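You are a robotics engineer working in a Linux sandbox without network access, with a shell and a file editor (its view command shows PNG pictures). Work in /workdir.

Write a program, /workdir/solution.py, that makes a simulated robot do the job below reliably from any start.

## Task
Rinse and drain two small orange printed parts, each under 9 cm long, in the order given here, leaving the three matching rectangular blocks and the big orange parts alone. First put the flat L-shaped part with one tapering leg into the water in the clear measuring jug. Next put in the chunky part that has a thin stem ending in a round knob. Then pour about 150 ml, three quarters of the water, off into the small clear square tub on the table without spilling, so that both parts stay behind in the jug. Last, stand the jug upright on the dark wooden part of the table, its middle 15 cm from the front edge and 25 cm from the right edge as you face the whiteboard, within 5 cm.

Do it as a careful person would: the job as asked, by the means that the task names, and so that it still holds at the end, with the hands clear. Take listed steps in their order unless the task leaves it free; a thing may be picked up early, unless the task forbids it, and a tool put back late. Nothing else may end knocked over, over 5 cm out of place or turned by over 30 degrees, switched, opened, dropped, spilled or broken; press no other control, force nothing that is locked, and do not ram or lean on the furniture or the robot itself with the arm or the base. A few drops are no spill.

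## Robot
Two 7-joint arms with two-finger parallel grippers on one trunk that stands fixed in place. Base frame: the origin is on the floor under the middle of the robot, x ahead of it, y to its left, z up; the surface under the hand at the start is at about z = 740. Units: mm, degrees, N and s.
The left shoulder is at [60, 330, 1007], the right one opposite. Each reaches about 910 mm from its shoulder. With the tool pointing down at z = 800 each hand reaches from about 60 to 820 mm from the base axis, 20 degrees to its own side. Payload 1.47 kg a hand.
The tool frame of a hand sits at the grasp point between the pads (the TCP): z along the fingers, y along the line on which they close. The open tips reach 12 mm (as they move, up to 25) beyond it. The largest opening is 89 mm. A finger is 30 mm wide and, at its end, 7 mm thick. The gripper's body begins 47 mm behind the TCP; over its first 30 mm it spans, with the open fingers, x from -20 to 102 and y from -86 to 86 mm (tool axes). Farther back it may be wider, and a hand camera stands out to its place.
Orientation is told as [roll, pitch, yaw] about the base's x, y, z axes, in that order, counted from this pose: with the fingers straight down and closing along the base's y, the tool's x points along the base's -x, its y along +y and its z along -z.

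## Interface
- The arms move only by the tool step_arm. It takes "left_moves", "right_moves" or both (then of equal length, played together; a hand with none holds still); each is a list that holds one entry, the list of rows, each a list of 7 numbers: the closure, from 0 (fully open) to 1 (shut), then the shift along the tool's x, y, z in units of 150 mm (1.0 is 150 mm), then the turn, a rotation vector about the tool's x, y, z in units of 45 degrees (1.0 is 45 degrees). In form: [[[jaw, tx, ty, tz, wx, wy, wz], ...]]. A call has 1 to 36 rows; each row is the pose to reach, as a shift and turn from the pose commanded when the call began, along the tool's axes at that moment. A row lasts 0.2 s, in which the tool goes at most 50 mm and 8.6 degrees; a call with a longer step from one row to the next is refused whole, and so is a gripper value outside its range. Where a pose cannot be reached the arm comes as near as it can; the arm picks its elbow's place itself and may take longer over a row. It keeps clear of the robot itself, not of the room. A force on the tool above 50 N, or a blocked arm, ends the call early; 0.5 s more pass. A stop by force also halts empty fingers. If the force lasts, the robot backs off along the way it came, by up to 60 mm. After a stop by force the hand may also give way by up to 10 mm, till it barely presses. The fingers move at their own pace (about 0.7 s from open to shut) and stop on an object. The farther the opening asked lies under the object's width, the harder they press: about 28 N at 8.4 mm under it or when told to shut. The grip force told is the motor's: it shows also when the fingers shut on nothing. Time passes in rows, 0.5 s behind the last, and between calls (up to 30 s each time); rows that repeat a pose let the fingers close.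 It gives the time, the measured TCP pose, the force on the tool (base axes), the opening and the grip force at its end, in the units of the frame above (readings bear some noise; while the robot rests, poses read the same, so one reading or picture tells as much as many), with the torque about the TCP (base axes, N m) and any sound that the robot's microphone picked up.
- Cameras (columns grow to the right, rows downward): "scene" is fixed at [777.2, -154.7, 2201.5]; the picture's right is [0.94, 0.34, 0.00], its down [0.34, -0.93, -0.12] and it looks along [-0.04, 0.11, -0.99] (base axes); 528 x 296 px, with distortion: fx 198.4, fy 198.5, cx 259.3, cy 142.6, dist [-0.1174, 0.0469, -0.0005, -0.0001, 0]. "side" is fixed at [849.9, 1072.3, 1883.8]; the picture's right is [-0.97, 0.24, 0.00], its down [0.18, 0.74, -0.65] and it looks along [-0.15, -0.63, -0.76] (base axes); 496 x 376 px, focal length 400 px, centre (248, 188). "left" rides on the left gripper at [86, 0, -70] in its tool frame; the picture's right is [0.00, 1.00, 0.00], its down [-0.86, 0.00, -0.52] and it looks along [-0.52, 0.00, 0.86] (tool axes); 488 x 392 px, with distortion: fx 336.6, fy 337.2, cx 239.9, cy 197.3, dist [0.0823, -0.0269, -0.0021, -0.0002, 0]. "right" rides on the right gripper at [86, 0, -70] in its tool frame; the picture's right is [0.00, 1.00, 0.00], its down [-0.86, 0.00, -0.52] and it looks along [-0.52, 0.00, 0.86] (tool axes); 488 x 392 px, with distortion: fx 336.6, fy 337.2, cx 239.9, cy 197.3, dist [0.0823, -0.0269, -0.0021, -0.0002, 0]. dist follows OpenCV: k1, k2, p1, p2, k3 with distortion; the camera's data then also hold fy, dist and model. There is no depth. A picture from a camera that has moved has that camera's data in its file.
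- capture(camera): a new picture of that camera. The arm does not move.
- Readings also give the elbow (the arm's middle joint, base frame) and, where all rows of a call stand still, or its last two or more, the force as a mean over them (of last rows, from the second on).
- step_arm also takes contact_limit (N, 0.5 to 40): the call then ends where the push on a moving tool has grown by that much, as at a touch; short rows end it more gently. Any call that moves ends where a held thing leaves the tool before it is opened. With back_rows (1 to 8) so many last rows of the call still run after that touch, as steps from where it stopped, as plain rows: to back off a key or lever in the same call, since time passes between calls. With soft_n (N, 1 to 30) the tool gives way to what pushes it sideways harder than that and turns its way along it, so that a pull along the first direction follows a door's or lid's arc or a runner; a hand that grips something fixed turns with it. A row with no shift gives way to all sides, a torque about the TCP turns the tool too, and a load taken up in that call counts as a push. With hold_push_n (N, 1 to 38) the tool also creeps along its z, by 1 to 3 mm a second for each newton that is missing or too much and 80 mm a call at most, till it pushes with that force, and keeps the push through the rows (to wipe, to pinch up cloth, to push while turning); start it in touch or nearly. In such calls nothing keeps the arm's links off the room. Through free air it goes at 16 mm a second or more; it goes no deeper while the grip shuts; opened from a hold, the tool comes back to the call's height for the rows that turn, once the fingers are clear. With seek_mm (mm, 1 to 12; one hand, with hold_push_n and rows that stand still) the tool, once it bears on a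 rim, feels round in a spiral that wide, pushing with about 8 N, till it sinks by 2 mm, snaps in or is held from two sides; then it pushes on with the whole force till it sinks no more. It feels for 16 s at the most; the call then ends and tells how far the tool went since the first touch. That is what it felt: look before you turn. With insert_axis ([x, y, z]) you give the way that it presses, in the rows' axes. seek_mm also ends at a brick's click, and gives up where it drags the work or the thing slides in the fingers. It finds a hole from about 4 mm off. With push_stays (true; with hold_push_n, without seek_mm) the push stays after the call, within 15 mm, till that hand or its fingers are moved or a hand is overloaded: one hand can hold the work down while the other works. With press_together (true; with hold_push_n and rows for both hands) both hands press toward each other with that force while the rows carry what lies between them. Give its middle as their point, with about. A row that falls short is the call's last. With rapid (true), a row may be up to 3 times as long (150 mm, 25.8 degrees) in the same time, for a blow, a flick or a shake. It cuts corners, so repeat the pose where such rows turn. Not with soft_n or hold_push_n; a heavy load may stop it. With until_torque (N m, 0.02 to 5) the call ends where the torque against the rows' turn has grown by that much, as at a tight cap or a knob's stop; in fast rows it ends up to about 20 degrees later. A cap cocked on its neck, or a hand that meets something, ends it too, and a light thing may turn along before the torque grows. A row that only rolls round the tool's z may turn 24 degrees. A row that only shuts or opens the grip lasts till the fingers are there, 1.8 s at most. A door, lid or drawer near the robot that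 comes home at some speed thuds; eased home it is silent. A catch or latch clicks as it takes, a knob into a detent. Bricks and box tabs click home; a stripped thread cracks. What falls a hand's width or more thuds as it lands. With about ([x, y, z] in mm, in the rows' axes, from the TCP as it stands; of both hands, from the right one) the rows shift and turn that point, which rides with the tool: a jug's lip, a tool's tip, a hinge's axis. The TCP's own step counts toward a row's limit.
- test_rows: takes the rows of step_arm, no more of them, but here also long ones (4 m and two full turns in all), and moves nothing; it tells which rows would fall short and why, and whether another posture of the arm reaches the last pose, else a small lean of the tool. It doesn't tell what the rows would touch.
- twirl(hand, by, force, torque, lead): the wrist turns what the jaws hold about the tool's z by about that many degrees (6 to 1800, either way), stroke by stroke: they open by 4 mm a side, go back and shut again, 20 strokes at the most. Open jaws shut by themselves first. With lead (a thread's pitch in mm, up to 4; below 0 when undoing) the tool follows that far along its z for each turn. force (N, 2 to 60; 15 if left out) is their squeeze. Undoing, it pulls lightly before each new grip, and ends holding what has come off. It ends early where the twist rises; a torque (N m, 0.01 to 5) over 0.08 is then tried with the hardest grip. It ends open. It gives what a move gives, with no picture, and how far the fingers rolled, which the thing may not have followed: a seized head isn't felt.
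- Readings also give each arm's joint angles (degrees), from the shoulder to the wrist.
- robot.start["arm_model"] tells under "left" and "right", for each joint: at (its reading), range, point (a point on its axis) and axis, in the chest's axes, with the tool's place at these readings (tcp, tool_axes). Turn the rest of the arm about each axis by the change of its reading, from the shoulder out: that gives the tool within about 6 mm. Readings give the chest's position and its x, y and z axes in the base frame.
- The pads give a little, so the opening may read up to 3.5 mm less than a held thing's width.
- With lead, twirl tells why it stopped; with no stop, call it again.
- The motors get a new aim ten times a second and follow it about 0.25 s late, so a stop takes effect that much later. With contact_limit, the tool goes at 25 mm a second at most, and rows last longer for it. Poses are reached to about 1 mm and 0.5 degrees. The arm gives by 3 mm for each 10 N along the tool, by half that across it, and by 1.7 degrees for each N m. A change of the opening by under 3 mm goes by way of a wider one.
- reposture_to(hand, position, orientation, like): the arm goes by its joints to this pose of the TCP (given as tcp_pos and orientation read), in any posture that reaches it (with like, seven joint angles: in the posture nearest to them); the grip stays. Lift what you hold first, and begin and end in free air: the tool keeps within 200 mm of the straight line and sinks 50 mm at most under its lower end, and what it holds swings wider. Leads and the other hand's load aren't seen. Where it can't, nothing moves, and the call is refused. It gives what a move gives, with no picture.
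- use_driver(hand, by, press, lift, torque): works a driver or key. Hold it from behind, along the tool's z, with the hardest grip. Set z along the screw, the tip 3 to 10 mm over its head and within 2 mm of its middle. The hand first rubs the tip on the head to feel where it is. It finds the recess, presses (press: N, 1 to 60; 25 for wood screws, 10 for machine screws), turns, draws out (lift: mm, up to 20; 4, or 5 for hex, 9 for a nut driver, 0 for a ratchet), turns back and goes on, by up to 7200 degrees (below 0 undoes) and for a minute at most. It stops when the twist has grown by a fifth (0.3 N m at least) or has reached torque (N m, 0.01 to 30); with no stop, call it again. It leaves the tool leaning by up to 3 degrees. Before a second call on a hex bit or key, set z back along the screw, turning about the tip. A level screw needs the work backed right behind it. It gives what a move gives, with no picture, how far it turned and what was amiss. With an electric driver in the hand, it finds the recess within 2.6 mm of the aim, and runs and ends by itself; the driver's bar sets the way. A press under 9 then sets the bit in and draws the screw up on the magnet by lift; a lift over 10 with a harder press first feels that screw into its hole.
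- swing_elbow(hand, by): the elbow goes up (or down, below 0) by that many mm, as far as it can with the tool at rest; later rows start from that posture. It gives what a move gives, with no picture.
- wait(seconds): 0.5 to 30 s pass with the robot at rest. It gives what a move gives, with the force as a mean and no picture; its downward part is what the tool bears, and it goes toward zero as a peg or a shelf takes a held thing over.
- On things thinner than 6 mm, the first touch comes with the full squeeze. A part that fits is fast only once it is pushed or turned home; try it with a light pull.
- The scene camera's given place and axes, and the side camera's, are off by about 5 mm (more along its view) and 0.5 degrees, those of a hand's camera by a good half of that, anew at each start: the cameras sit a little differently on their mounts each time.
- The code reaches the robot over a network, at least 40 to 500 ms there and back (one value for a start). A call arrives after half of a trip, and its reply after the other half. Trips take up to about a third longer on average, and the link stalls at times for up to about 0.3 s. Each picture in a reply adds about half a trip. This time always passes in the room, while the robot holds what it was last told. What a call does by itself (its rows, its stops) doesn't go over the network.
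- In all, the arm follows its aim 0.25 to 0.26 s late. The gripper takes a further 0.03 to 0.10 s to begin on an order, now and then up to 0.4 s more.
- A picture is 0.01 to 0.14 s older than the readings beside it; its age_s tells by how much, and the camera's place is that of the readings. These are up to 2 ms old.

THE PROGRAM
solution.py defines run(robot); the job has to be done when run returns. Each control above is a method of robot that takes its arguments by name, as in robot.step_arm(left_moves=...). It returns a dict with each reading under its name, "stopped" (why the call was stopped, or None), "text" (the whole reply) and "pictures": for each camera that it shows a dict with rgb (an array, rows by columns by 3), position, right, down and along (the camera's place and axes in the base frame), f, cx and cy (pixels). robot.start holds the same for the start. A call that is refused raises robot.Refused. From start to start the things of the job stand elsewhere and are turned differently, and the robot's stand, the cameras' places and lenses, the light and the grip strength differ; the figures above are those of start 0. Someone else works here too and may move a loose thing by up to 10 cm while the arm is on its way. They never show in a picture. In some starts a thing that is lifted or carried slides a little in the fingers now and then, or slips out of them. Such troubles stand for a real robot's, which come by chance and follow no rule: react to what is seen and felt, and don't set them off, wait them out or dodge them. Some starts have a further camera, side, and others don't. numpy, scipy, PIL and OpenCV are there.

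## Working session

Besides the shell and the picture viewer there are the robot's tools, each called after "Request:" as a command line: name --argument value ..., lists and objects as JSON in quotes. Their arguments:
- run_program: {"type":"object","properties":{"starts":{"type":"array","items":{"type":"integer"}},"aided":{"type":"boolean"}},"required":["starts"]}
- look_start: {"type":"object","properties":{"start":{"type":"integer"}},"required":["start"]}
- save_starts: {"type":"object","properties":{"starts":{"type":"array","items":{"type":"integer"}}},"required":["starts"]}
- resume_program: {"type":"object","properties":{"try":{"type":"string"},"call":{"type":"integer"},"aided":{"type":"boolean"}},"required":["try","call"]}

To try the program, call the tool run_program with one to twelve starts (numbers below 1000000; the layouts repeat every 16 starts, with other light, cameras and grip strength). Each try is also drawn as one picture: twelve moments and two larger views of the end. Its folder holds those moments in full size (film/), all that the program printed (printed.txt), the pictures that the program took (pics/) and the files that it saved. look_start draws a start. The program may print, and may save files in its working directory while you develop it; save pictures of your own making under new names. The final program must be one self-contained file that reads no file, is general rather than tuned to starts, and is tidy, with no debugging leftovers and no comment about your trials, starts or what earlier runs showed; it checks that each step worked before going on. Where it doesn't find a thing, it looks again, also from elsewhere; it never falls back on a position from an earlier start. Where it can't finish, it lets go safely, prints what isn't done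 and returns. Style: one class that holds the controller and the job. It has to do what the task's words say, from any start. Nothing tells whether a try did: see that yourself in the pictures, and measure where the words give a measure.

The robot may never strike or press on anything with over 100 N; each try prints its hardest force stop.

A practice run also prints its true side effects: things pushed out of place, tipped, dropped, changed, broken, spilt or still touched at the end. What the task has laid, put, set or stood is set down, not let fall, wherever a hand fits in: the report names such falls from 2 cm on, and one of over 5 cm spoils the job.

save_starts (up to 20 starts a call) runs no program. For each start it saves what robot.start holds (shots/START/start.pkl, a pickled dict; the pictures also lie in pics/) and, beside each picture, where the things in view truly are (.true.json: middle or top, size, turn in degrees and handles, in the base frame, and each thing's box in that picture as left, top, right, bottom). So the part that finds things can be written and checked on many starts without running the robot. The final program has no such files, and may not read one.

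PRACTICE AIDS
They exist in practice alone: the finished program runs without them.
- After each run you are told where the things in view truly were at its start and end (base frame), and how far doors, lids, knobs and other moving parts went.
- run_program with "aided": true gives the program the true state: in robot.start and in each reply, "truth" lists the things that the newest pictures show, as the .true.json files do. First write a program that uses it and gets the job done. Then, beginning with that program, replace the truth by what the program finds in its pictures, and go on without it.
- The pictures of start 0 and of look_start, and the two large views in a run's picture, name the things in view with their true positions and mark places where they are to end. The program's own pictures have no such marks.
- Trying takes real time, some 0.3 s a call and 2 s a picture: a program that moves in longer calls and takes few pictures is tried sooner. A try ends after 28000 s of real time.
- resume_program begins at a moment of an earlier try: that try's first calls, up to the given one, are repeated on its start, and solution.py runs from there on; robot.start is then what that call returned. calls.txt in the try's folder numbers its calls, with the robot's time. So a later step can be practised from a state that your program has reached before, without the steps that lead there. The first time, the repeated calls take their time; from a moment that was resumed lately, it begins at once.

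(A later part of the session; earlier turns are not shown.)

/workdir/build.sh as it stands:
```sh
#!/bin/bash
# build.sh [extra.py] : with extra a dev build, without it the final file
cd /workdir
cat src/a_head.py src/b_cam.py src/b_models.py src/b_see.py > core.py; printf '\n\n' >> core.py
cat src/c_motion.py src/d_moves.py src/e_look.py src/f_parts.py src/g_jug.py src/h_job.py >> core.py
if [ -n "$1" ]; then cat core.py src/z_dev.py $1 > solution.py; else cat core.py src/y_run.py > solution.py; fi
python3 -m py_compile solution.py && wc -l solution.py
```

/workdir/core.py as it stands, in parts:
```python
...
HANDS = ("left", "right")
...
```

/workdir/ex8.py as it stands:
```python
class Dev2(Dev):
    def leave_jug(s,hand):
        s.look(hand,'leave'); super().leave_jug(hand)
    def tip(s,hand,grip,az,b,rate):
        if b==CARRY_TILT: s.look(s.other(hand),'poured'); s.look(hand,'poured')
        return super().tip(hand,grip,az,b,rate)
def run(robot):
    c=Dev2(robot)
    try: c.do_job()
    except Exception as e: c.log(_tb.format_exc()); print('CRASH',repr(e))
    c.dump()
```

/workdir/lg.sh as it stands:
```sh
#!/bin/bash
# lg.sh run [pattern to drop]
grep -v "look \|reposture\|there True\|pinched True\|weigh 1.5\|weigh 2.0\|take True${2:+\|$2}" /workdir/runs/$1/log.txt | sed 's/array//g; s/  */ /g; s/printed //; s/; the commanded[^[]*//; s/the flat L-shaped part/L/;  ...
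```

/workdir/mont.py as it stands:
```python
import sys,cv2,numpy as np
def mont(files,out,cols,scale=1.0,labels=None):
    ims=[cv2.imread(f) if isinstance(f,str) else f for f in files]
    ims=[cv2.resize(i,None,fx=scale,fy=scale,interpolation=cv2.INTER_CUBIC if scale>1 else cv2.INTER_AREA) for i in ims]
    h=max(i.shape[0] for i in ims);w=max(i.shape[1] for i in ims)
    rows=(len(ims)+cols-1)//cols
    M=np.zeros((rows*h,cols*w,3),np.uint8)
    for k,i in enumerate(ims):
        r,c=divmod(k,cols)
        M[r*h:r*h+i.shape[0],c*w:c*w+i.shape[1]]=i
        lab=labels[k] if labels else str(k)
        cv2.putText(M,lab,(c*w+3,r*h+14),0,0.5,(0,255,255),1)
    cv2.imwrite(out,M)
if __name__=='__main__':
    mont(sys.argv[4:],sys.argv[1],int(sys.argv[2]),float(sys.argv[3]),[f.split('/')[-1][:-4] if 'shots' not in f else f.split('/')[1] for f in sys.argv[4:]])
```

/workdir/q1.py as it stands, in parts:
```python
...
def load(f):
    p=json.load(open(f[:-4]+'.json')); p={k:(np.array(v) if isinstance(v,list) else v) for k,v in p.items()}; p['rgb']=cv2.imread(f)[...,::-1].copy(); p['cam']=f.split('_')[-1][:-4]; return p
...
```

```bash
cd /workdir && cat src/f_parts.py src/g_jug.py src/h_job.py src/y_run.py src/z_dev.py
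```

```text
    # ------------------------------------------------------------------ the parts

    def find(self, part, near, doubted):
        """Looks for a part round a pose, then all over the table, lying on its base and then on any side.

        A match counts for less where it was doubted before. Gives the picture and the pose.
        """
        count = len(BENCH_VIEWS + WOOD_VIEWS)
        nearby = [] if near is None else [(self.look_down(near), part["rests"], around(near, 200))]
        all_over = ((picture, rests, TABLE_AREA) for rests in (part["rests"][:1], part["rests"])
                    for picture in self.views(itertools.islice(self.table_views, count)))
        for picture, rests, area in itertools.chain(nearby, all_over):
            matches = ranked((support - 0.1 * sum(apart(pose, doubt) < 25 for doubt in doubted), pose)
                             for support, pose in find_part(picture, part, rests, *area) if apart(pose, self.jug) > 55)
            if matches and matches[0][0] > 0.44:
                return picture, matches[0][1]
        raise RuntimeError(f"{part['name']} is not to be seen on the table")

    def plan_pinch(self, picture, part, pose, failed):
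        """The easiest pinch of a part that keeps off its neighbours, with a hand that also reaches into the jug."""
        rest = rest_of(part, pose)
        key = part["name"], rest.tobytes()
        if key not in self.known_pinches:
            self.known_pinches[key] = pinches(apply(rest, part["skin"]))
        clutter = clutter_round(picture, part, pose)
        options = []
        for cost, grasp, width, opening in self.known_pinches[key]:
            grasp = pose @ np.linalg.inv(rest) @ grasp
            path = [grasp @ shift([0, 0, -100]), grasp]
            room = [(self.clearance(apply(tool, HAND_BALLS[:, :3])) - HAND_BALLS[:, 3]).min() for tool in path]
            soles = apply(grasp, [(x, side * (opening / 2 + y), 18) for x in range(-16, 17, 4)
                                  for y in range(-6, 13, 3) for side in (1, -1)])
            cost += 3 * sample(clutter, project(picture, soles)).mean() + max(0, 25 - min(room)) / 25
            cost += 0.5 * sum(max(gap(grasp, tried)) < 15 for tried in failed)
            if room[0] > 5 and room[1] > -12:
                options.append((cost, path, width, opening))
        ways_in = self.ways_into_jug(np.zeros((1, 3)))
        return self.easiest(options, [hand for hand in HANDS if self.easiest(ways_in, [hand])])

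    def pinch(self, hand, grasp, width, opening):
        """Comes down round a part and grips it. Tells whether it is in the hand."""
        self.set_opening(hand, opening)
        self.feel(hand, [shift(50 * UP) @ grasp, grasp])
        if gap(self.pose(hand), grasp)[0] < 6 and abs(self.set_opening(hand, 0) - width) < 6:
            return True
        self.release(hand, opening)
        return False

    def release(self, hand, opening=None):
        """Opens the fingers a little, draws them straight up and opens them fully. Gives the pose where they opened."""
        pose = self.pose(hand)
        self.set_opening(hand, opening or self.opening(hand) + 14)
        if pose[2, 3] < RELEASE_Z + 80:
            self.move(hand, [shift(100 * UP) @ pose], speed=100.0)
        self.set_opening(hand, FULL_OPENING)
        return pose

    def pick(self, part, near):
        """Finds a part and grips it. Gives the hand and the part's corners in the tool frame."""
        doubted, failed, sighting = [], [], None
        for _ in range(12):
            picture, near = sighting or self.find(part, near, doubted)
            sighting, choice = None, self.plan_pinch(picture, part, near, failed)
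            if choice is None:
                doubted.append(near)
                continue
            hand, joints, (_, (before, grasp), width, opening) = choice
            if not self.go(hand, before, joints):
                failed.append(grasp)
                continue
            picture = self.look(hand)
            support, seen = (find_part(picture, part, [rest_of(part, near)], *around(near, 130)) or [(0, None)])[0]
            if support < 0.48:
                doubted.append(near)
            elif max(gap(seen, near)) > 15:
                sighting = picture, seen
            elif self.pinch(hand, seen @ np.linalg.inv(near) @ grasp, width, opening):
                return hand, apply(np.linalg.inv(self.pose(hand)) @ seen, np.concatenate(part["bodies"]))
            else:
                failed.append(grasp)
        raise RuntimeError(f"{part['name']} could not be gripped")

    def ways_into_jug(self, corners):
        """Options to lower a held part into the middle of the jug, as deep as the hand fits."""
        outline = np.vstack([corners, [(x, y, -20) for x in (-15, 15) for y in (-38, 38)]])
        options = []
        for azimuth, lean in itertools.product(range(0, 360, 30), (0, 15, 30, 40)):
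            tool = tool_pose([0, 0, RELEASE_Z + lean / 4], azimuth, lean)
            middle, radius = cv2.minEnclosingCircle(apply(tool, outline)[:, :2].astype(np.float32))
            tool = shift(self.jug[:2, 3] - middle) @ tool
            options.append((lean / 60 + max(0, radius - 45) / 15, [shift(115 * UP) @ tool, tool]))
        return options

    def lower_into_jug(self, hand, corners):
        """Carries a held part over the jug and down into it. Tells whether it is inside."""
        choice = self.easiest(self.ways_into_jug(corners), [hand])
        if choice is None:
            return False
        _, joints, (_, (over, inside)) = choice
        if not (self.go(hand, over, joints) and self.holds_something(hand) and self.jug_is_still_there(hand)):
            return False
        if self.feel(hand, [inside], speed=20.0) and self.holds_something(hand):
            self.move(hand, [shift(5 * UP) @ self.pose(hand)])
        return self.pose(hand)[2, 3] < inside[2, 3] + 15 and self.jug_is_still_there(hand)

    def put_in_jug(self, hand, corners):
        """Lets go of a held part in the jug, or puts it back if that fails. Gives the pose at which it left the hand."""
        origin = self.pose(hand)
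        self.move(hand, [shift(60 * UP) @ origin], speed=100.0)
        try:
            for _ in range(5):
                if not self.holds_something(hand) or self.lower_into_jug(hand, corners) or not self.holds_something(hand):
                    return self.release(hand)
                self.measure_jug()
            raise RuntimeError("the hand does not get into the jug")
        except RuntimeError:
            if self.holds_something(hand) and self.go(hand, shift(50 * UP) @ origin):
                self.feel(hand, [origin])
                self.release(hand)
            raise

    def rinse(self, part, covered):
        """Puts a part into the jug, in which orange things cover an area. Gives the area that they cover then."""
        last = None
        for _ in range(5):
            last = self.put_in_jug(*self.pick(part, last))
            area = self.measure_jug()
            if area > covered + 400 or (area > 500 and apart(last, self.jug) < 35):
                return area
        raise RuntimeError(f"{part['name']} did not get into the jug")

    # ------------------------------------------------------------------ planning the jug's ways

    def plan_carry(self, hand, grip, joints, start, ending):
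        """Ways to carry the jug from start, with each turn about the vertical, the easiest first.

        ending gives a cost and the last poses for the spout's azimuth. A way is its cost, its path and the last posture.
        """
        swings, costs, paths = np.arange(-260, 261, 20), [], []
        for swing in swings:
            cost, last = ending(heading(start[:3, 1]) - 90 + swing)
            costs.append(cost + abs(swing) / 900)
            paths.append(carrying_path(start, last[0], swing) + last[1:])
        ends, strain = self.track(hand, np.tile(joints, (len(swings), 1)), np.array(paths) @ grip)
        return sorted(zip(costs + strain + 2 * (strain > 1), paths, ends), key=lambda way: way[0])

    def plan_standing(self, hand, grip, joints, start, place, handle_near=False):
        """The cost and the path of the easiest way to stand the jug at a place, its handle off the tub."""
        def ending(azimuth):
            end = standing(*place, azimuth) @ shift(-JUG_MIDDLE)
            crowded = apart(end @ shift([-85, 0, 0]), self.tub) < 85 or apart(end, self.tub) < 115
            return 10 * crowded + handle_near * abs(wrap(azimuth)) / 90, [shift(LIFT * UP) @ end, end]

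        return self.plan_carry(hand, grip, joints, start, ending)[0][:2]

    def plan_pour(self, hand, grip, joints, start, goal):
        """The cost and the path of the easiest way to the tub from which the jug can be tipped and taken on to the goal."""
        tilts = np.linspace(CARRY_TILT, LIKELY_TILT, 6)
        ways = self.plan_carry(hand, grip, joints, start, lambda azimuth: (
            0, [pouring_pose(self.tub, azimuth, tilt) for tilt in (*tilts, *tilts[-2::-1])]))
        return cheapest([(cost if cost > 2 else max(cost, self.plan_standing(hand, grip, end, path[-1], goal)[0]),
                          path[:2 - 2 * len(tilts)]) for cost, path, end in ways[:3]])

    def plan_hold(self, plan_on):
        """The easiest way to take the jug from which plan_on leads on. Gives the hand, the grip and the posture, or None."""
        holds, lifted = [], shift(LIFT * UP) @ self.jug
        for hand, (cost, lean, place) in itertools.product(HANDS, HANDLE_GRIPS):
            grip = tool_pose(place, 180, -lean)
            before = self.jug @ grip @ shift([0, 0, -70])
            path = np.array([[self.raised(hand, before), before, self.jug @ grip, lifted @ grip]])
            joints, strains = (a[0] for a in self.postures(hand, [before]))
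            joints = joints[np.argsort(strains)][:np.sum(strains < 1)]
            for n, posture in enumerate(joints):
                if all(np.abs(posture - earlier).max() > 25 for earlier in joints[:n]):
                    end, strain = self.track(hand, posture[None], path)
                    worst = max(strain[0], plan_on(hand, grip, end[0], lifted)[0]) if strain[0] < 1 else 10
                    if worst < 2:
                        holds.append((cost + worst, hand, grip, posture))
        return cheapest(holds)[1:] if holds else None

    # ------------------------------------------------------------------ the jug

    def take_jug(self, hand, grip, joints):
        """Grips the jug's handle and lifts it. Tells whether the hand bears it."""
        grasp = self.jug @ grip
        if not (self.go(hand, grasp @ shift([0, 0, -70]), joints) and self.jug_is_still_there(hand)):
            return False
        self.set_opening(hand, HANDLE_OPENING)
        if self.feel(hand, [grasp]) is None and abs(self.set_opening(hand, 0) - HANDLE_WIDTH) < 3.5:
            self.move(hand, [shift(15 * UP) @ grasp], speed=20.0)
            if self.weigh(hand, 1.5) > 1.2 and self.holds_something(hand):
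                self.move(hand, [shift(LIFT * UP) @ grasp], speed=80.0)
                if self.holds_something(hand):
                    return True
            elif self.holds_something(hand):
                self.feel(hand, [grasp])
        self.leave_jug(hand)
        return False

    def leave_jug(self, hand):
        self.set_opening(hand, HANDLE_OPENING)
        self.move(hand, [self.pose(hand) @ shift([0, 0, -60])], speed=60.0)
        self.set_opening(hand, FULL_OPENING)

    def held_jug(self, hand, grip):
        return self.pose(hand) @ np.linalg.inv(grip)

    def carry(self, hand, grip, path):
        return self.move(hand, [pose @ grip for pose in path], speed=120.0, spin=28.0)

    def stand_jug(self, hand, grip, places, handle_near=False):
        """Sets the held jug down at the first of the places that the arm reaches, and lets go."""
        start = self.held_jug(hand, grip)
        for place in places:
            cost, path = self.plan_standing(hand, grip, self.joints(hand), start, place, handle_near)
            if cost < 10:
                break
        if self.holds_something(hand):
            self.carry(hand, grip, path[1:-1] + [shift(30 * UP) @ path[-1]])
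        if self.holds_something(hand):
            self.feel(hand, [shift(-12 * UP) @ path[-1] @ grip], speed=12.0)
        self.jug = standing(*self.held_jug(hand, grip)[:2, 3], heading(path[-1][:3, 0]))
        self.leave_jug(hand)

    def tilt(self, hand, grip):
        return float(np.degrees(np.arccos(min(1.0, self.held_jug(hand, grip)[2, 2]))))

    def tip(self, hand, grip, azimuth, tilt, rate):
        """Tips the jug about its lip. Tells whether it got to that tilt."""
        now = self.tilt(hand, grip)
        path = [pouring_pose(self.tub, azimuth, at) @ grip for at in np.linspace(now, tilt, int(abs(tilt - now) / 3) + 2)[1:]]
        return self.holds_something(hand) and self.feel(hand, path, spin=rate) is None

    def bring_to_tub(self, hand, grip, goal):
        """Carries the held jug to the tub, tips it short of pouring and weighs it. Gives the spout's azimuth, or None."""
        for _ in range(4):
            cost, path = self.plan_pour(hand, grip, self.joints(hand), self.held_jug(hand, grip), goal)
            if cost > 10 or not self.holds_something(hand) or self.carry(hand, grip, path[1:]):
                return None
            azimuth = heading(path[-1][:3, 0])
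            if self.tub_is_still_there():
                if self.tip(hand, grip, azimuth, DRY_TILT, 10.0):
                    self.drained_weight = self.drained_weight or self.weigh(hand, 20.0) - POUR_ML * NEWTON_PER_ML
                    if self.tub_is_still_there():
                        return azimuth
                self.tip(hand, grip, azimuth, CARRY_TILT, 12.0)
            self.carry(hand, grip, path[-2::-1])
            sightings = ranked(self.sight_tub())
            if not sightings:
                return None
            if apart(sightings[0][1], self.tub) > 10:
                self.tub, self.alarms["tub"] = sightings[0][1], 0
        return None

    def pour(self, hand, grip, goal):
        """Pours into the tub in steps, weighing the jug after each. Tells whether enough is out."""
        azimuth = self.bring_to_tub(hand, grip, goal)
        if azimuth is None:
            return False
        tilt, missing = FIRST_TILT, POUR_ML
        while missing > 7 and tilt <= MOST_TILT and self.tip(hand, grip, azimuth, tilt, 2.5):
            self.weigh(hand, 2.0)
            missing = (self.weigh(hand, 12.0) - self.drained_weight) / NEWTON_PER_ML
            tilt += np.clip(missing / 9, 1, 4)
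        self.tip(hand, grip, azimuth, CARRY_TILT, 12.0)
        return missing < 20 and self.holds_something(hand)

    def drain(self, goal):
        """Pours the water off into the tub and sets the jug down at the goal."""
        self.jug_in_the_way = False
        for _ in range(6):
            self.tub = self.locate(TUB, self.tub)[0]
            self.measure_jug()
            hold = self.plan_hold(lambda *held: self.plan_pour(*held, goal))
            if hold is None:
                side = 1 if self.jug[1, 3] > self.tub[1, 3] else -1
                self.move_jug((goal[0] + 10, self.tub[1, 3] + 190 * side), handle_near=True)
                continue
            hand, grip, joints = hold
            self.watch_tub(hand)
            if self.take_jug(hand, grip, joints):
                origin = apply(self.jug, JUG_MIDDLE)[:2]
                poured = self.pour(hand, grip, goal)
                self.stand_jug(hand, grip, [goal, origin] if poured else [origin, goal])
                if poured:
                    return
        raise RuntimeError("the water could not be poured off")

    def move_jug(self, place, handle_near=False):
        """Takes the jug from where it was measured to a place."""
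        hold = self.plan_hold(lambda *held: self.plan_standing(*held, place, handle_near))
        if hold is None:
            raise RuntimeError("no hand can take the jug by its handle")
        if self.take_jug(*hold):
            self.stand_jug(*hold[:2], [place, apply(self.jug, JUG_MIDDLE)[:2]], handle_near)

    # ------------------------------------------------------------------ the job

    def settle_jug(self, goal):
        """Sees that the jug stands at the goal, and takes it there if not. Gives the orange area in it."""
        for _ in range(4):
            area = self.measure_jug()
            if np.linalg.norm(apply(self.jug, JUG_MIDDLE)[:2] - goal) < 18:
                return area
            self.move_jug(goal)
        raise RuntimeError("the jug does not stand at its place")

    def do_job(self):
        steps = [f"put {part['name']} into the jug" for part in PARTS] + ["pour the water off", "stand the jug at its place"]
        try:
            covered = self.measure_jug()
            self.tub = self.locate(TUB, None)[0]
            for part in PARTS:
                covered = self.rinse(part, covered)
                steps.pop(0)
            goal = self.find_goal()
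            self.drain(goal)
            steps.pop(0)
            if self.settle_jug(goal) < 0.5 * covered:
                raise RuntimeError("the parts are not both to be seen in the jug")
            print("The job is done.")
        except (RuntimeError, self.robot.Refused) as trouble:
            print(f"Stopped: {trouble}. Not done: {'; '.join(steps)}.")
        self.park(self.working)


def run(robot):
    JugRinser(robot).do_job()


import pickle, time as _time, sys as _sys, traceback as _tb
np.set_printoptions(precision=0, suppress=True, linewidth=170)
def _p(p): return '(%.0f %.0f %.0f)'%(*p[:2,3],heading(p[:3,1])-90 if heading(p[:3,1])>-90 else heading(p[:3,1])+270)
class Dev(JugRinser):
    """Logs and records only."""
    def __init__(s, robot):
        super().__init__(robot); s.shots=[]; s.known={}; s.lines=[]; s.t0=_time.time(); s.note(robot.start)
    def log(s,*a,loud=False):
        line='%.0f/%.0f '%(s.readings['time'],_time.time()-s.t0)+' '.join(str(x) for x in a); s.lines.append(line); open('log.txt','a').write(line+'\n')
        if loud: print(line)
    def note(s, rep):
        for t in rep.get('truth') or []:
            if t['name'] not in('measuring jug','empty parts tub','printed gripper finger','printed pivot arm'): continue
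            o=s.known.get(t['name'])
            if o and np.linalg.norm(np.subtract(o['centre'],t['centre']))>8 and s.closure['left']<1 and s.closure['right']<1: s.log('TRUTH',t['name'],o['centre'],o.get('yaw'),'->',t['centre'],t.get('yaw'),t.get('tilt'))
            s.known[t['name']]=t
    def look(s, cam, tag=None):
        rep=s.robot.capture(camera=cam); s.note(rep); pic=dict(rep['pictures'][cam])
        pic.update(tag=tag or _sys._getframe(1).f_code.co_name, cam=cam, truth=rep.get('truth'), jug=s.jug, tub=s.tub, readings={k:v for k,v in s.readings.items() if k not in('pictures','truth','text','arm_model')})
        s.shots.append(pic); s.log('look',len(s.shots)-1,cam,pic['tag']); return pic
    def dump(s): pickle.dump(s.shots, open('shots.pkl','wb'))
    def step(s, hand, poses, **o):
        w=s.opening(hand); r=super().step(hand,poses,**o); s.note(s.readings); t=s.readings['text']
        snd=[l for l in t.split('\n') if 'sound' in l or 'hear' in l]
        if r or snd: s.log('STOP',hand,s.pose(hand)[:3,3],s.readings[hand+'_force'],'w',w,s.opening(hand),(r or '')[:110],snd)
        elif len(poses)>1 and s.closure[hand]==1 and abs(w-s.opening(hand))>0.8: s.log('WIDTH',w,s.opening(hand))
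        return r
    def move(s, hand, path, *a, **o):
        r=super().move(hand,path,*a,**o)
        if r=='the arm fell short': s.log('SHORT',hand,path[-1][:3,3],s.pose(hand)[:3,3],s.joints(hand),loud=True)
        return r
    def reposture(s,hand,pose,joints):
        r=super().reposture(hand,pose,joints); s.log('reposture',hand,r,s.joints(hand),s.readings['stopped'] or ''); return r
    def locate(s,v,near):
        r=super().locate(v,near); s.log('locate',v['name'],_p(r[0]),'area %.0f'%orange_in(r[1],r[0])); return r
    def find(s,part,near,doubted):
        r=super().find(part,near,doubted); s.log('find',part['name'],_p(r[1]),'z %.0f'%r[1][2,3],loud=near is not None); return r
    def plan_pinch(s,*a):
        r=super().plan_pinch(*a); s.log('pinch plan',r and (r[0],'%.2f'%r[2][0],r[2][1][1][:3,3],'az %.0f lean %.0f w %.0f'%(heading(r[2][1][1][:3,0]),np.degrees(np.arccos(-r[2][1][1][2,2])),r[2][2]))); return r
    def pinch(s,hand,*a):
        r=super().pinch(hand,*a); s.log('pinched',r,s.opening(hand),loud=not r); return r
    def release(s,hand,*a):
        s.log('release',s.pose(hand)[:3,3],s.opening(hand),s.readings[hand+'_force'],loud=s.opening(hand)<5 and not a); return super().release(hand,*a)
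    def tub_is_still_there(s):
        r=super().tub_is_still_there(); s.log('tub there',r,loud=not r); return r
    def watch_tub(s,hand):
        super().watch_tub(hand); s.log('watchers',s.watchers)
    def jug_is_still_there(s,hand):
        r=super().jug_is_still_there(hand); s.log('still there',r,loud=not r); return r
    def find_goal(s):
        r=super().find_goal(); s.log('goal',r); return r
    def plan_hold(s,f):
        t=_time.time(); r=super().plan_hold(f); s.log('hold',r and (r[0],r[1][:3,3],r[2]),'%.0fs'%(_time.time()-t),loud=r is None); return r
    def take_jug(s,*a):
        r=super().take_jug(*a); s.log('take',r,s.opening(a[0]),loud=not r); s.dump(); return r
    def weigh(s,hand,sec):
        w=s.w=super().weigh(hand,sec); s.log('weigh',sec,'%.2f'%w,'tool',s.pose(hand)[:3,3],s.opening(hand),s.readings[hand+'_moment']); return w
    def tip(s,hand,grip,az,b,rate):
        r=super().tip(hand,grip,az,b,rate); s.log('tip az %.0f -> %.1f'%(az,b),r,s.joints(hand)); return r
    def pour(s,*a):
        r=super().pour(*a); s.log('poured',r,'%.0f ml'%(150+(s.drained_weight-s.w)/NEWTON_PER_ML) if s.drained_weight else '',loud=True); s.dump(); return r
```

```bash
cd /workdir && ./build.sh ex8.py
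```

```text
1180 solution.py
```

Request:
run_program --starts '[1,2,3]' --aided true

```text
start 1: the program ran to its end; ended at 348 s after 100 calls; force stops 0; side effects: none; picture: runs/013_start1/film.png
truly, at the start (base frame, mm): printed gripper finger middle [669.0, 512.0, 747.0], turned -177.0 degrees; measuring jug middle [432.0, -25.0, 812.0], turned -90.0 degrees; printed pivot arm middle [762.0, -38.0, 753.0], turned 78.0 degrees; empty parts tub middle [383.0, 285.0, 782.0], turned -147.0 degrees; work table top [713.0, 190.0, 740.0], turned -90.0 degrees; signal wire middle [544.0, -16.0, 741.0]; signal wire middle [546.0, -14.0, 741.0]; bus adapter board middle [611.0, -120.0, 746.0], turned 164.0 degrees; block three brass insert middle [500.0, 170.0, 757.0], slid to 0.0 (shut 0.0, open 4.0); bus adapter board middle [612.0, -170.0, 746.0], turned -29.0 degrees; voltage converter board middle [607.0, -224.0, 748.0], turned 118.0 degrees; printed mount block middle [500.0, 170.0, 748.0], turned -87.0 degrees
truly, at the end (base frame, mm): printed gripper finger middle [369.0, -195.0, 772.0], turned -130.0 degrees; measuring jug middle [377.0, -153.0, 812.0], turned 82.0 degrees; printed pivot arm middle [371.0, -161.0, 757.0], turned -58.0 degrees; empty parts tub middle [383.0, 285.0, 782.0], turned -147.0 degrees; work table top [713.0, 190.0, 740.0], turned -90.0 degrees; harness wire middle [532.0, -571.0, 772.0]; cycloid disc middle [512.0, 480.0, 744.0], turned -90.0 degrees; heat shrink pack middle [667.0, -640.0, 872.0], turned -90.0 degrees; harness wire middle [543.0, -595.0, 772.0]; harness wire middle [518.0, -576.0, 756.0]; harness wire middle [540.0, -607.0, 767.0]; harness wire middle [542.0, -559.0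, 755.0]; new ring bearing middle [512.0, 390.0, 743.0], turned -90.0 degrees; harness wire middle [531.0, -649.0, 773.0]
truly, parts that move: block three brass insert slides from 0 (shut) to 4 (open) mm: 0 at the start, 0 to 0 on the way, 0 at the end; block two brass insert slides from 0 (shut) to 4 (open) mm: 0 at the start, 0 to 0 on the way, 0 at the end; block one brass insert slides from 0 (shut) to 4 (open) mm: 0 at the start, 0 to 0 on the way, 0 at the end; motor six rotor turns from 0 (shut) to 360 (open) degrees: 0 at the start, 0 to 0 on the way, 0 at the end; trip button slides from 0 (shut) to 3 (open) mm: -0 at the start, -0 to -0 on the way, -0 at the end; iron heat key slides from 0 (shut) to 2 (open) mm: -0 at the start, -0 to -0 on the way, -0 at the end
320/718 poured True 154 ml
The job is done.

start 2: the program ran to its end; ended at 389 s after 115 calls; force stops 0; side effects: none; picture: runs/013_start2/film.png
truly, at the start (base frame, mm): printed gripper finger middle [672.0, 304.0, 747.0], turned -131.0 degrees; measuring jug middle [482.0, -125.0, 812.0], turned -90.0 degrees; printed pivot arm middle [770.0, -200.0, 753.0], turned -118.0 degrees; empty parts tub middle [423.0, 162.0, 782.0], turned -146.0 degrees; work table top [763.0, 90.0, 740.0], turned -90.0 degrees
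truly, at the end (base frame, mm): printed gripper finger middle [411.0, -233.0, 798.0], turned -147.0 degrees; measuring jug middle [436.0, -277.0, 812.0], turned -49.0 degrees; printed pivot arm middle [418.0, -251.0, 767.0], turned -157.0 degrees; empty parts tub middle [423.0, 162.0, 782.0], turned -146.0 degrees; work table top [763.0, 90.0, 740.0], turned -90.0 degrees
truly, parts that move: block three brass insert slides from 0 (shut) to 4 (open) mm: 0 at the start, 0 to 0 on the way, 0 at the end; block two brass insert slides from 0 (shut) to 4 (open) mm: 0 at the start, 0 to 0 on the way, 0 at the end; block one brass insert slides from 0 (shut) to 4 (open) mm: 0 at the start, 0 to 0 on the way, 0 at the end; motor six rotor turns from 0 (shut) to 360 (open) degrees: 0 at the start, 0 to 0 on the way, 0 at the end
58/63 pinched False 88.6
62/71 find the flat L-shaped part (706 354 -120) z 748
364/807 poured True 149 ml
The job is done.

start 3: the program ran to its end; ended at 470 s after 138 calls; force stops 0; side effects: none; picture: runs/013_start3/film.png
truly, at the start (base frame, mm): printed gripper finger middle [761.0, 242.0, 747.0], turned 118.0 degrees; measuring jug middle [532.0, -125.0, 812.0], turned -90.0 degrees; printed pivot arm middle [745.0, -25.0, 753.0], turned -159.0 degrees; empty parts tub middle [487.0, 163.0, 782.0], turned -13.0 degrees; work table top [813.0, 90.0, 740.0], turned -90.0 degrees
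truly, at the end (base frame, mm): printed gripper finger middle [468.0, -244.0, 761.0], turned 55.0 degrees; measuring jug middle [481.0, -275.0, 812.0], turned -50.0 degrees; printed pivot arm middle [461.0, -259.0, 772.0], turned -110.0 degrees; empty parts tub middle [487.0, 163.0, 782.0], turned -13.0 degrees; work table top [813.0, 90.0, 740.0], turned -90.0 degrees
truly, parts that move: block two brass insert slides from 0 (shut) to 4 (open) mm: 0 at the start, 0 to 0 on the way, 0 at the end; block one brass insert slides from 0 (shut) to 4 (open) mm: 0 at the start, 0 to 0 on the way, 0 at the end; block three brass insert slides from 0 (shut) to 4 (open) mm: 0 at the start, 0 to 0 on the way, 0 at the end; motor six rotor turns from 0 (shut) to 360 (open) degrees: 0 at the start, 0 to 0 on the way, 0 at the end
64/70 release [ 671.  238. 1004.] 0.0 [0.0, 0.0, 0.7]
76/91 find the flat L-shaped part (724 253 109) z 748
190/281 release [678.  16. 994.] 0.3 [0.0, 0.0, 1.6]
202/314 find the chunky part with the knob (732 -17 -159) z 750
449/906 poured True 144 ml
The job is done.
```

View /workdir/runs/013_start1/film.png

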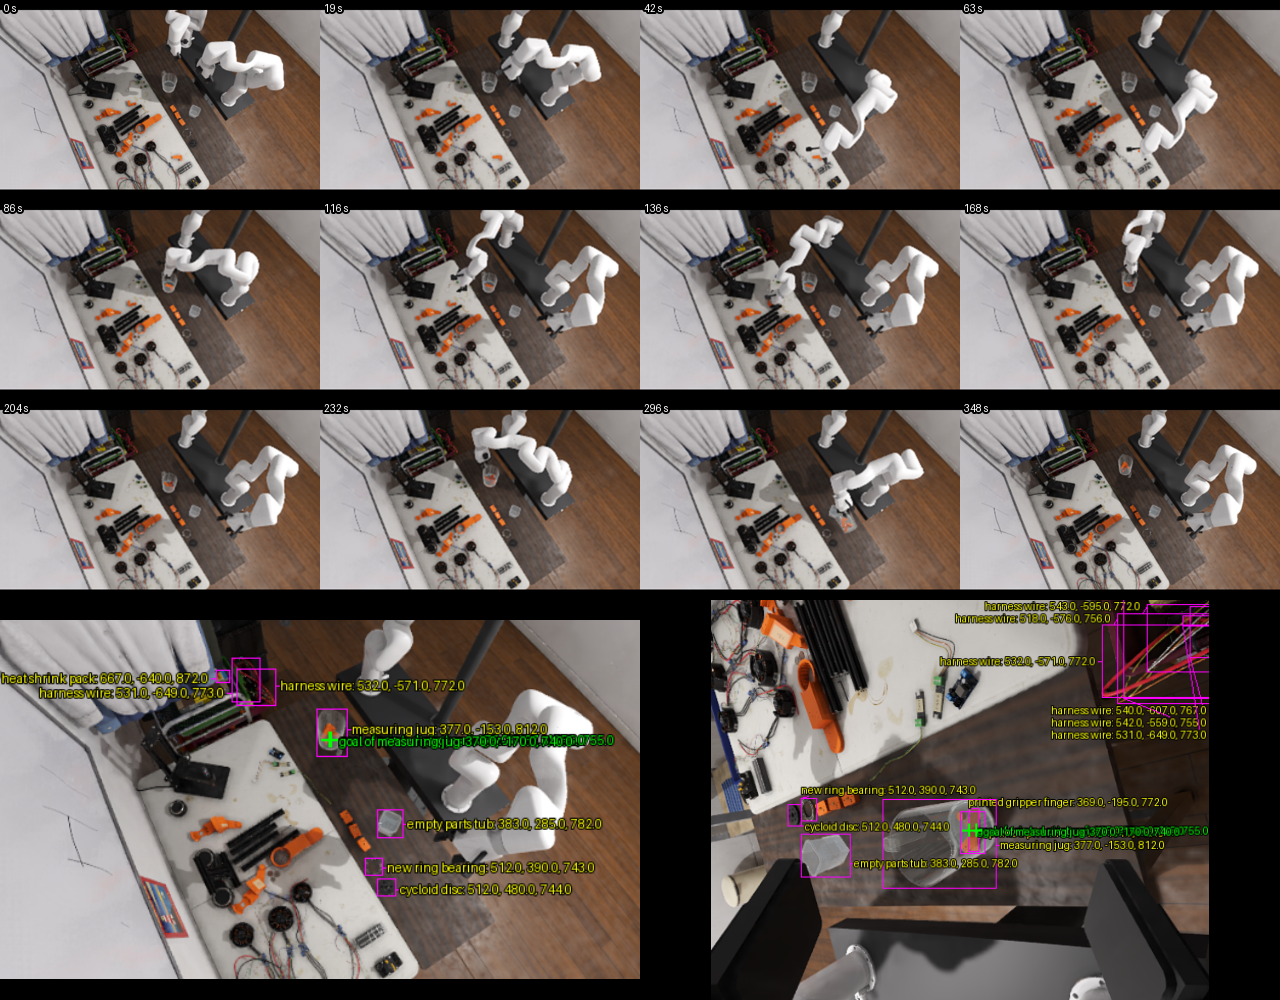

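```bash
cd /workdir && ./lg.sh 013_start1 && ./lg.sh 013_start3 | tail -32
```

```text
13/17 locate the jug (432 -13 90) area 0
25/30 locate the tub (385 287 33) area 0
30/40 find L (668 505 -177) z 748
30/46 pinch plan ('left', '0.37', ([677., 497., 768.]), 'az -27 lean 0 w 24')
67/75 WIDTH 24.3 23.5
80/94 release [433. -15. 862.] 23.5 [-0.1, 0.0, -0.7]
83/101 TRUTH gripper finger [431.0, 2.0, 841.0] 150.0 -> [433.0, 4.0, 768.0] 155.0 1
92/117 locate the jug (430 -12 90) area 1998
100/200 find T (779 -34 77) z 750
100/208 pinch plan ('right', '0.44', ([771., -37., 771.]), 'az -13 lean 40 w 46')
158/265 release [436. -12. 861.] 45.8 [0.3, 0.4, 0.1]
162/269 TRUTH gripper finger [433.0, 4.0, 768.0] 155.0 -> [422.0, 0.0, 764.0] 126.0 22
162/269 TRUTH pivot arm [420.0, -13.0, 851.0] 91.0 -> [421.0, -31.0, 776.0] 94.0 22
170/280 locate the jug (434 -10 91) area 3343
181/294 goal [ 381. -170.]
187/302 locate the tub (383 288 33) area 0
192/310 locate the jug (432 -8 90) area 3456
192/318 hold ('left', ([-77., 0., 130.]), ([ 62., 45., -11., 58., -7., 98., -37.])) 8s
204/331 watchers {'right': ([7., 2., 0.]), 'scene': ([ -4., -10., 0.]), 'side': ([ 5., -1., 0.])}
249/429 tip az -89 -> 50.0 True [ 14. -29. -9. 143. -31. 71. 108.]
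269/510 weigh 20.0 3.96 tool [381. 403. 981.] 21.4 [-0.08, -0.01, -0.02]
280/572 tip az -89 -> 68.0 True [ 15. -21. 5. 141. -38. 81. 124.]
296/631 weigh 12.0 2.63 tool [382. 366. 989.] 21.4 [-0.13, -0.01, -0.03]
298/638 tip az -89 -> 69.6 True [ 15. -20. 6. 140. -39. 82. 125.]
313/692 weigh 12.0 2.45 tool [383. 362. 989.] 21.4 [-0.1, 0.05, 0.02]
320/718 tip az -89 -> 20.0 True [ 15. -31. -30. 133. -11. 75. 82.]
320/718 poured True 154 ml
330/746 STOP left [ 406. -105. 890.] [-0.6, 0.0, -1.8] w 21.4 21.4  9 (left hand): the force on the tool changed by as much as was asked[]
331/751 TRUTH measuring jug [386.0, -160.0, 821.0] 70.0 -> [377.0, -154.0, 814.0] 82.0 1
331/751 TRUTH pivot arm [381.0, -161.0, 764.0] -70.0 -> [371.0, -161.0, 758.0] -58.0 1
342/765 locate the jug (374 -169 -98) area 3143
129/213 TRUTH gripper finger [541.0, -107.0, 841.0] 90.0 -> [542.0, -108.0, 768.0] 89.0 2
138/223 locate the jug (530 -112 90) area 2029
147/236 find T (734 -15 -160) z 750
147/243 pinch plan ('left', '0.28', ([734., 1., 771.]), 'az -70 lean 40 w 46')
190/281 STOP left [678. 16. 994.] [0.0, 0.0, 1.6] w 45.9 0.3  8 (left hand): the held thing left the tool[]
190/281 release [678. 16. 994.] 0.3 [0.0, 0.0, 1.6]
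196/289 locate the jug (530 -112 90) area 2026
202/314 find T (732 -17 -159) z 750
202/318 pinch plan ('left', '0.14', ([733., -8., 770.]), 'az -69 lean 20 w 46')
264/378 release [ 530. -109. 861.] 45.3 [0.0, -0.7, -0.3]
268/382 TRUTH gripper finger [542.0, -108.0, 768.0] 89.0 -> [549.0, -120.0, 771.0] 91.0 26
268/382 TRUTH pivot arm [530.0, -119.0, 839.0] -180.0 -> [521.0, -111.0, 780.0] -166.0 31
275/393 locate the jug (530 -112 90) area 4035
288/409 goal [ 477. -269.]
295/416 locate the tub (485 160 77) area 0
300/423 locate the jug (530 -112 91) area 3933
300/427 hold ('right', ([-77., 0., 130.]), ([ 8., 4., -5., 120., 30., 58., 76.])) 4s
300/436 watchers {'left': ([ 5., -3., 0.]), 'scene': ([ 0., -7., 0.]), 'side': ([11., 6., 0.])}
343/515 tip az 131 -> 50.0 True [ 41. 38. 10. 64. -31. 84. 104.]
364/565 weigh 20.0 4.03 tool [560. 73. 980.] 21.6 [0.0, 0.02, -0.01]
374/619 tip az 131 -> 68.0 True [ 55. 45. 5. 56. -44. 94. 111.]
390/694 weigh 12.0 3.08 tool [535. 101. 988.] 21.6 [0.08, 0.03, 0.0]
393/710 tip az 131 -> 72.0 True [ 57. 47. 3. 54. -46. 96. 111.]
408/770 weigh 12.0 2.74 tool [530. 108. 991.] 21.6 [0.07, 0.07, 0.0]
410/778 tip az 131 -> 74.1 True [ 59. 48. 2. 53. -48. 98. 112.]
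425/831 weigh 12.0 2.63 tool [525. 112. 993.] 21.6 [0.1, 0.12, -0.02]
427/836 tip az 131 -> 75.1 True [ 60. 50. 2. 51. -48. 99. 111.]
442/883 weigh 12.0 2.62 tool [525. 114. 993.] 21.6 [0.11, 0.1, -0.02]
449/906 tip az 131 -> 20.0 True [24. 40. 17. 54. -6. 88. 88.]
449/906 poured True 144 ml
457/929 STOP right [ 522. -322. 888.] [0.3, 0.5, -1.2] w 21.6 21.6  9 (right hand): the force on the tool changed by as much as was asked[]
466/943 locate the jug (473 -262 130) area 3229
```

```bash
cd /workdir && cat show.py && cat > r1.py <<'E'
import pickle,sys,numpy as np
from core import *
np.set_printoptions(precision=1,suppress=True,linewidth=160)
for r in sys.argv[1:]:
    S=pickle.load(open(f'runs/{r}/shots.pkl','rb'))
    print(r)
    for i,s in enumerate(S):
        if s['tag'] in('leave','poured','sight_tub') or i==len(S)-1:
            j=[t for t in s['truth'] or [] if t['name']=='measuring jug']
            rd=s['readings']
            print(i,s['cam'],s['tag'],rd['time'],[(t['centre'],t.get('yaw'),t.get('tilt')) for t in j],[(h,rd[h+'_tcp_pos'],rd[h+'_orientation']) for h in HANDS if rd[h+'_gripper_width']<30])
E
python3 r1.py 013_start1 013_start2 013_start3; tail -12 runs/013_start1/calls.txt | cut -c1-200
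```

```text
import sys,pickle,cv2
from mont import mont
S=pickle.load(open(sys.argv[1]+'/shots.pkl','rb'))
cols=int(sys.argv[2]); sc=float(sys.argv[3]); idx=[int(i) for i in sys.argv[4:]] or range(len(S))
mont([S[i]['rgb'][...,::-1].copy() for i in idx],'v/s.png',cols,sc,[f"{i} {S[i].get('tag','')}" for i in idx])
013_start1
22 right sight_tub 242.9 [([383.0, 407.0, 933.0], 91.0, 26)] [('left', [382.5, 441.5, 1015.4], [0.0, -5.1, -89.6])]
23 right sight_tub 269.3 [([381.0, 415.0, 892.0], 90.0, 56)] [('left', [381.4, 403.1, 980.7], [-0.1, 25.1, -89.5])]
24 right poured 313.3 [([383.0, 403.0, 909.0], 91.0, 75)] [('left', [383.2, 362.2, 989.2], [0.0, 44.6, -89.4])]
25 left poured 313.3 [([383.0, 403.0, 909.0], 91.0, 75)] [('left', [383.2, 362.2, 989.2], [0.0, 44.6, -89.4])]
26 left leave 329.5 [([386.0, -160.0, 821.0], 70.0, 8)] [('left', [405.9, -105.1, 889.9], [0.0, -25.5, -109.6])]
27 left look_down 341.8 [([377.0, -153.0, 812.0], 82.0, 0)] []
013_start2
24 left sight_tub 250.0 [([500.0, 80.0, 941.0], -48.0, 20)] [('right', [527.9, 48.2, 1017.3], [0.0, -5.2, 131.5])]
25 left sight_tub 276.8 [([503.0, 76.0, 894.0], -48.0, 50)] [('right', [502.2, 77.6, 980.9], [0.3, 24.8, 131.2])]
26 left poured 357.3 [([491.0, 88.0, 915.0], -49.0, 75)] [('right', [465.2, 117.1, 993.0], [-0.2, 49.8, 131.3])]
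27 right poured 357.3 [([491.0, 88.0, 915.0], -49.0, 75)] [('right', [465.2, 117.1, 993.0], [-0.2, 49.8, 131.3])]
28 right leave 373.7 [([436.0, -277.0, 813.0], -49.0, 0)] [('right', [479.0, -326.5, 870.1], [-0.2, -25.1, 131.2])]
29 right look_down 383.8 [([436.0, -277.0, 812.0], -49.0, 0)] []
013_start3
28 left sight_tub 337.7 [([557.0, 77.0, 938.0], -50.0, 20)] [('right', [584.4, 44.8, 1015.8], [0.0, -5.1, 130.5])]
29 left sight_tub 363.7 [([561.0, 71.0, 893.0], -49.0, 50)] [('right', [560.0, 72.7, 980.4], [0.2, 25.0, 130.9])]
30 left poured 442.2 [([551.0, 85.0, 915.0], -49.0, 75)] [('right', [525.1, 114.4, 992.8], [0.1, 50.2, 130.8])]
31 right poured 442.2 [([551.0, 85.0, 915.0], -49.0, 75)] [('right', [525.1, 114.4, 992.8], [0.1, 50.2, 130.8])]
32 right leave 456.7 [([482.0, -275.0, 819.0], -49.0, 6)] [('right', [522.1, -322.4, 887.5], [-0.1, -25.4, 130.5])]
33 right look_down 465.6 [([481.0, -275.0, 812.0], -50.0, 0)] []
89 314.0 s capture
90 319.9 s step_arm
91 326.9 s step_arm
92 329.5 s step_arm
93 329.8 s capture
94 331.2 s step_arm
95 333.8 s step_arm
96 335.0 s step_arm
97 337.2 s step_arm
98 341.8 s step_arm
99 342.0 s capture
100 347.5 s reposture_to
```

```bash
cd /workdir && cat > r2.py <<'E'
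import pickle,sys,numpy as np,cv2
from mont import mont
ims=[];labs=[]
for r,idx in (('013_start1',(25,26,23,24)),('013_start2',(27,28,25,26)),('013_start3',(31,32,29,30))):
    S=pickle.load(open(f'runs/{r}/shots.pkl','rb'))
    for i in idx: ims.append(S[i]['rgb'][...,::-1].copy()); labs.append(f"{r[-6:]} {i} {S[i]['cam']} {S[i]['tag']}")
mont(ims,'v/s.png',4,1.0,labs)
E
python3 r2.py; ./lg.sh 013_start2 | tail -22
```

```text
180/274 TRUTH gripper finger [484.0, -96.0, 768.0] 171.0 -> [499.0, -98.0, 767.0] 165.0 25
180/274 TRUTH pivot arm [483.0, -114.0, 839.0] -149.0 -> [474.0, -107.0, 778.0] -141.0 25
188/285 locate the jug (483 -108 91) area 4297
197/298 goal [ 431. -273.]
204/306 locate the tub (425 163 34) area 0
208/315 locate the jug (483 -109 92) area 4332
208/322 hold ('right', ([-77., 0., 130.]), ([ 7., -4., -3., 130., 30., 57., 75.])) 7s
208/332 watchers {'left': ([-5., -8., 0.]), 'scene': ([ -5., -10., 0.]), 'side': ([-0., 25., 0.])}
256/410 tip az 131 -> 50.0 True [ 43. 30. 12. 77. -30. 82. 110.]
277/442 weigh 20.0 4.02 tool [502. 78. 981.] 21.3 [0.01, 0.03, -0.01]
288/494 tip az 131 -> 68.0 True [ 56. 36. 9. 70. -44. 93. 118.]
303/585 weigh 12.0 3.11 tool [476. 105. 988.] 21.3 [0.07, 0.1, 0.0]
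307/604 tip az 131 -> 72.0 True [ 59. 39. 8. 66. -47. 97. 118.]
322/667 weigh 12.0 2.71 tool [470. 113. 992.] 21.3 [0.1, 0.11, 0.0]
325/680 tip az 131 -> 73.8 True [ 60. 40. 7. 65. -48. 98. 119.]
340/719 weigh 12.0 2.64 tool [469. 115. 992.] 21.3 [0.11, 0.08, 0.0]
342/725 tip az 131 -> 74.9 True [ 61. 41. 7. 65. -49. 99. 119.]
357/778 weigh 12.0 2.56 tool [465. 117. 993.] 21.3 [0.05, 0.09, 0.02]
364/807 tip az 131 -> 20.0 True [25. 27. 16. 74. -2. 80. 89.]
364/807 poured True 149 ml
374/832 STOP right [ 479. -326. 870.] [-0.2, 0.2, -2.2] w 21.3 21.3  17 (right hand): the force on the tool changed by as much as was asked[]
384/846 locate the jug (425 -265 131) area 2663
```

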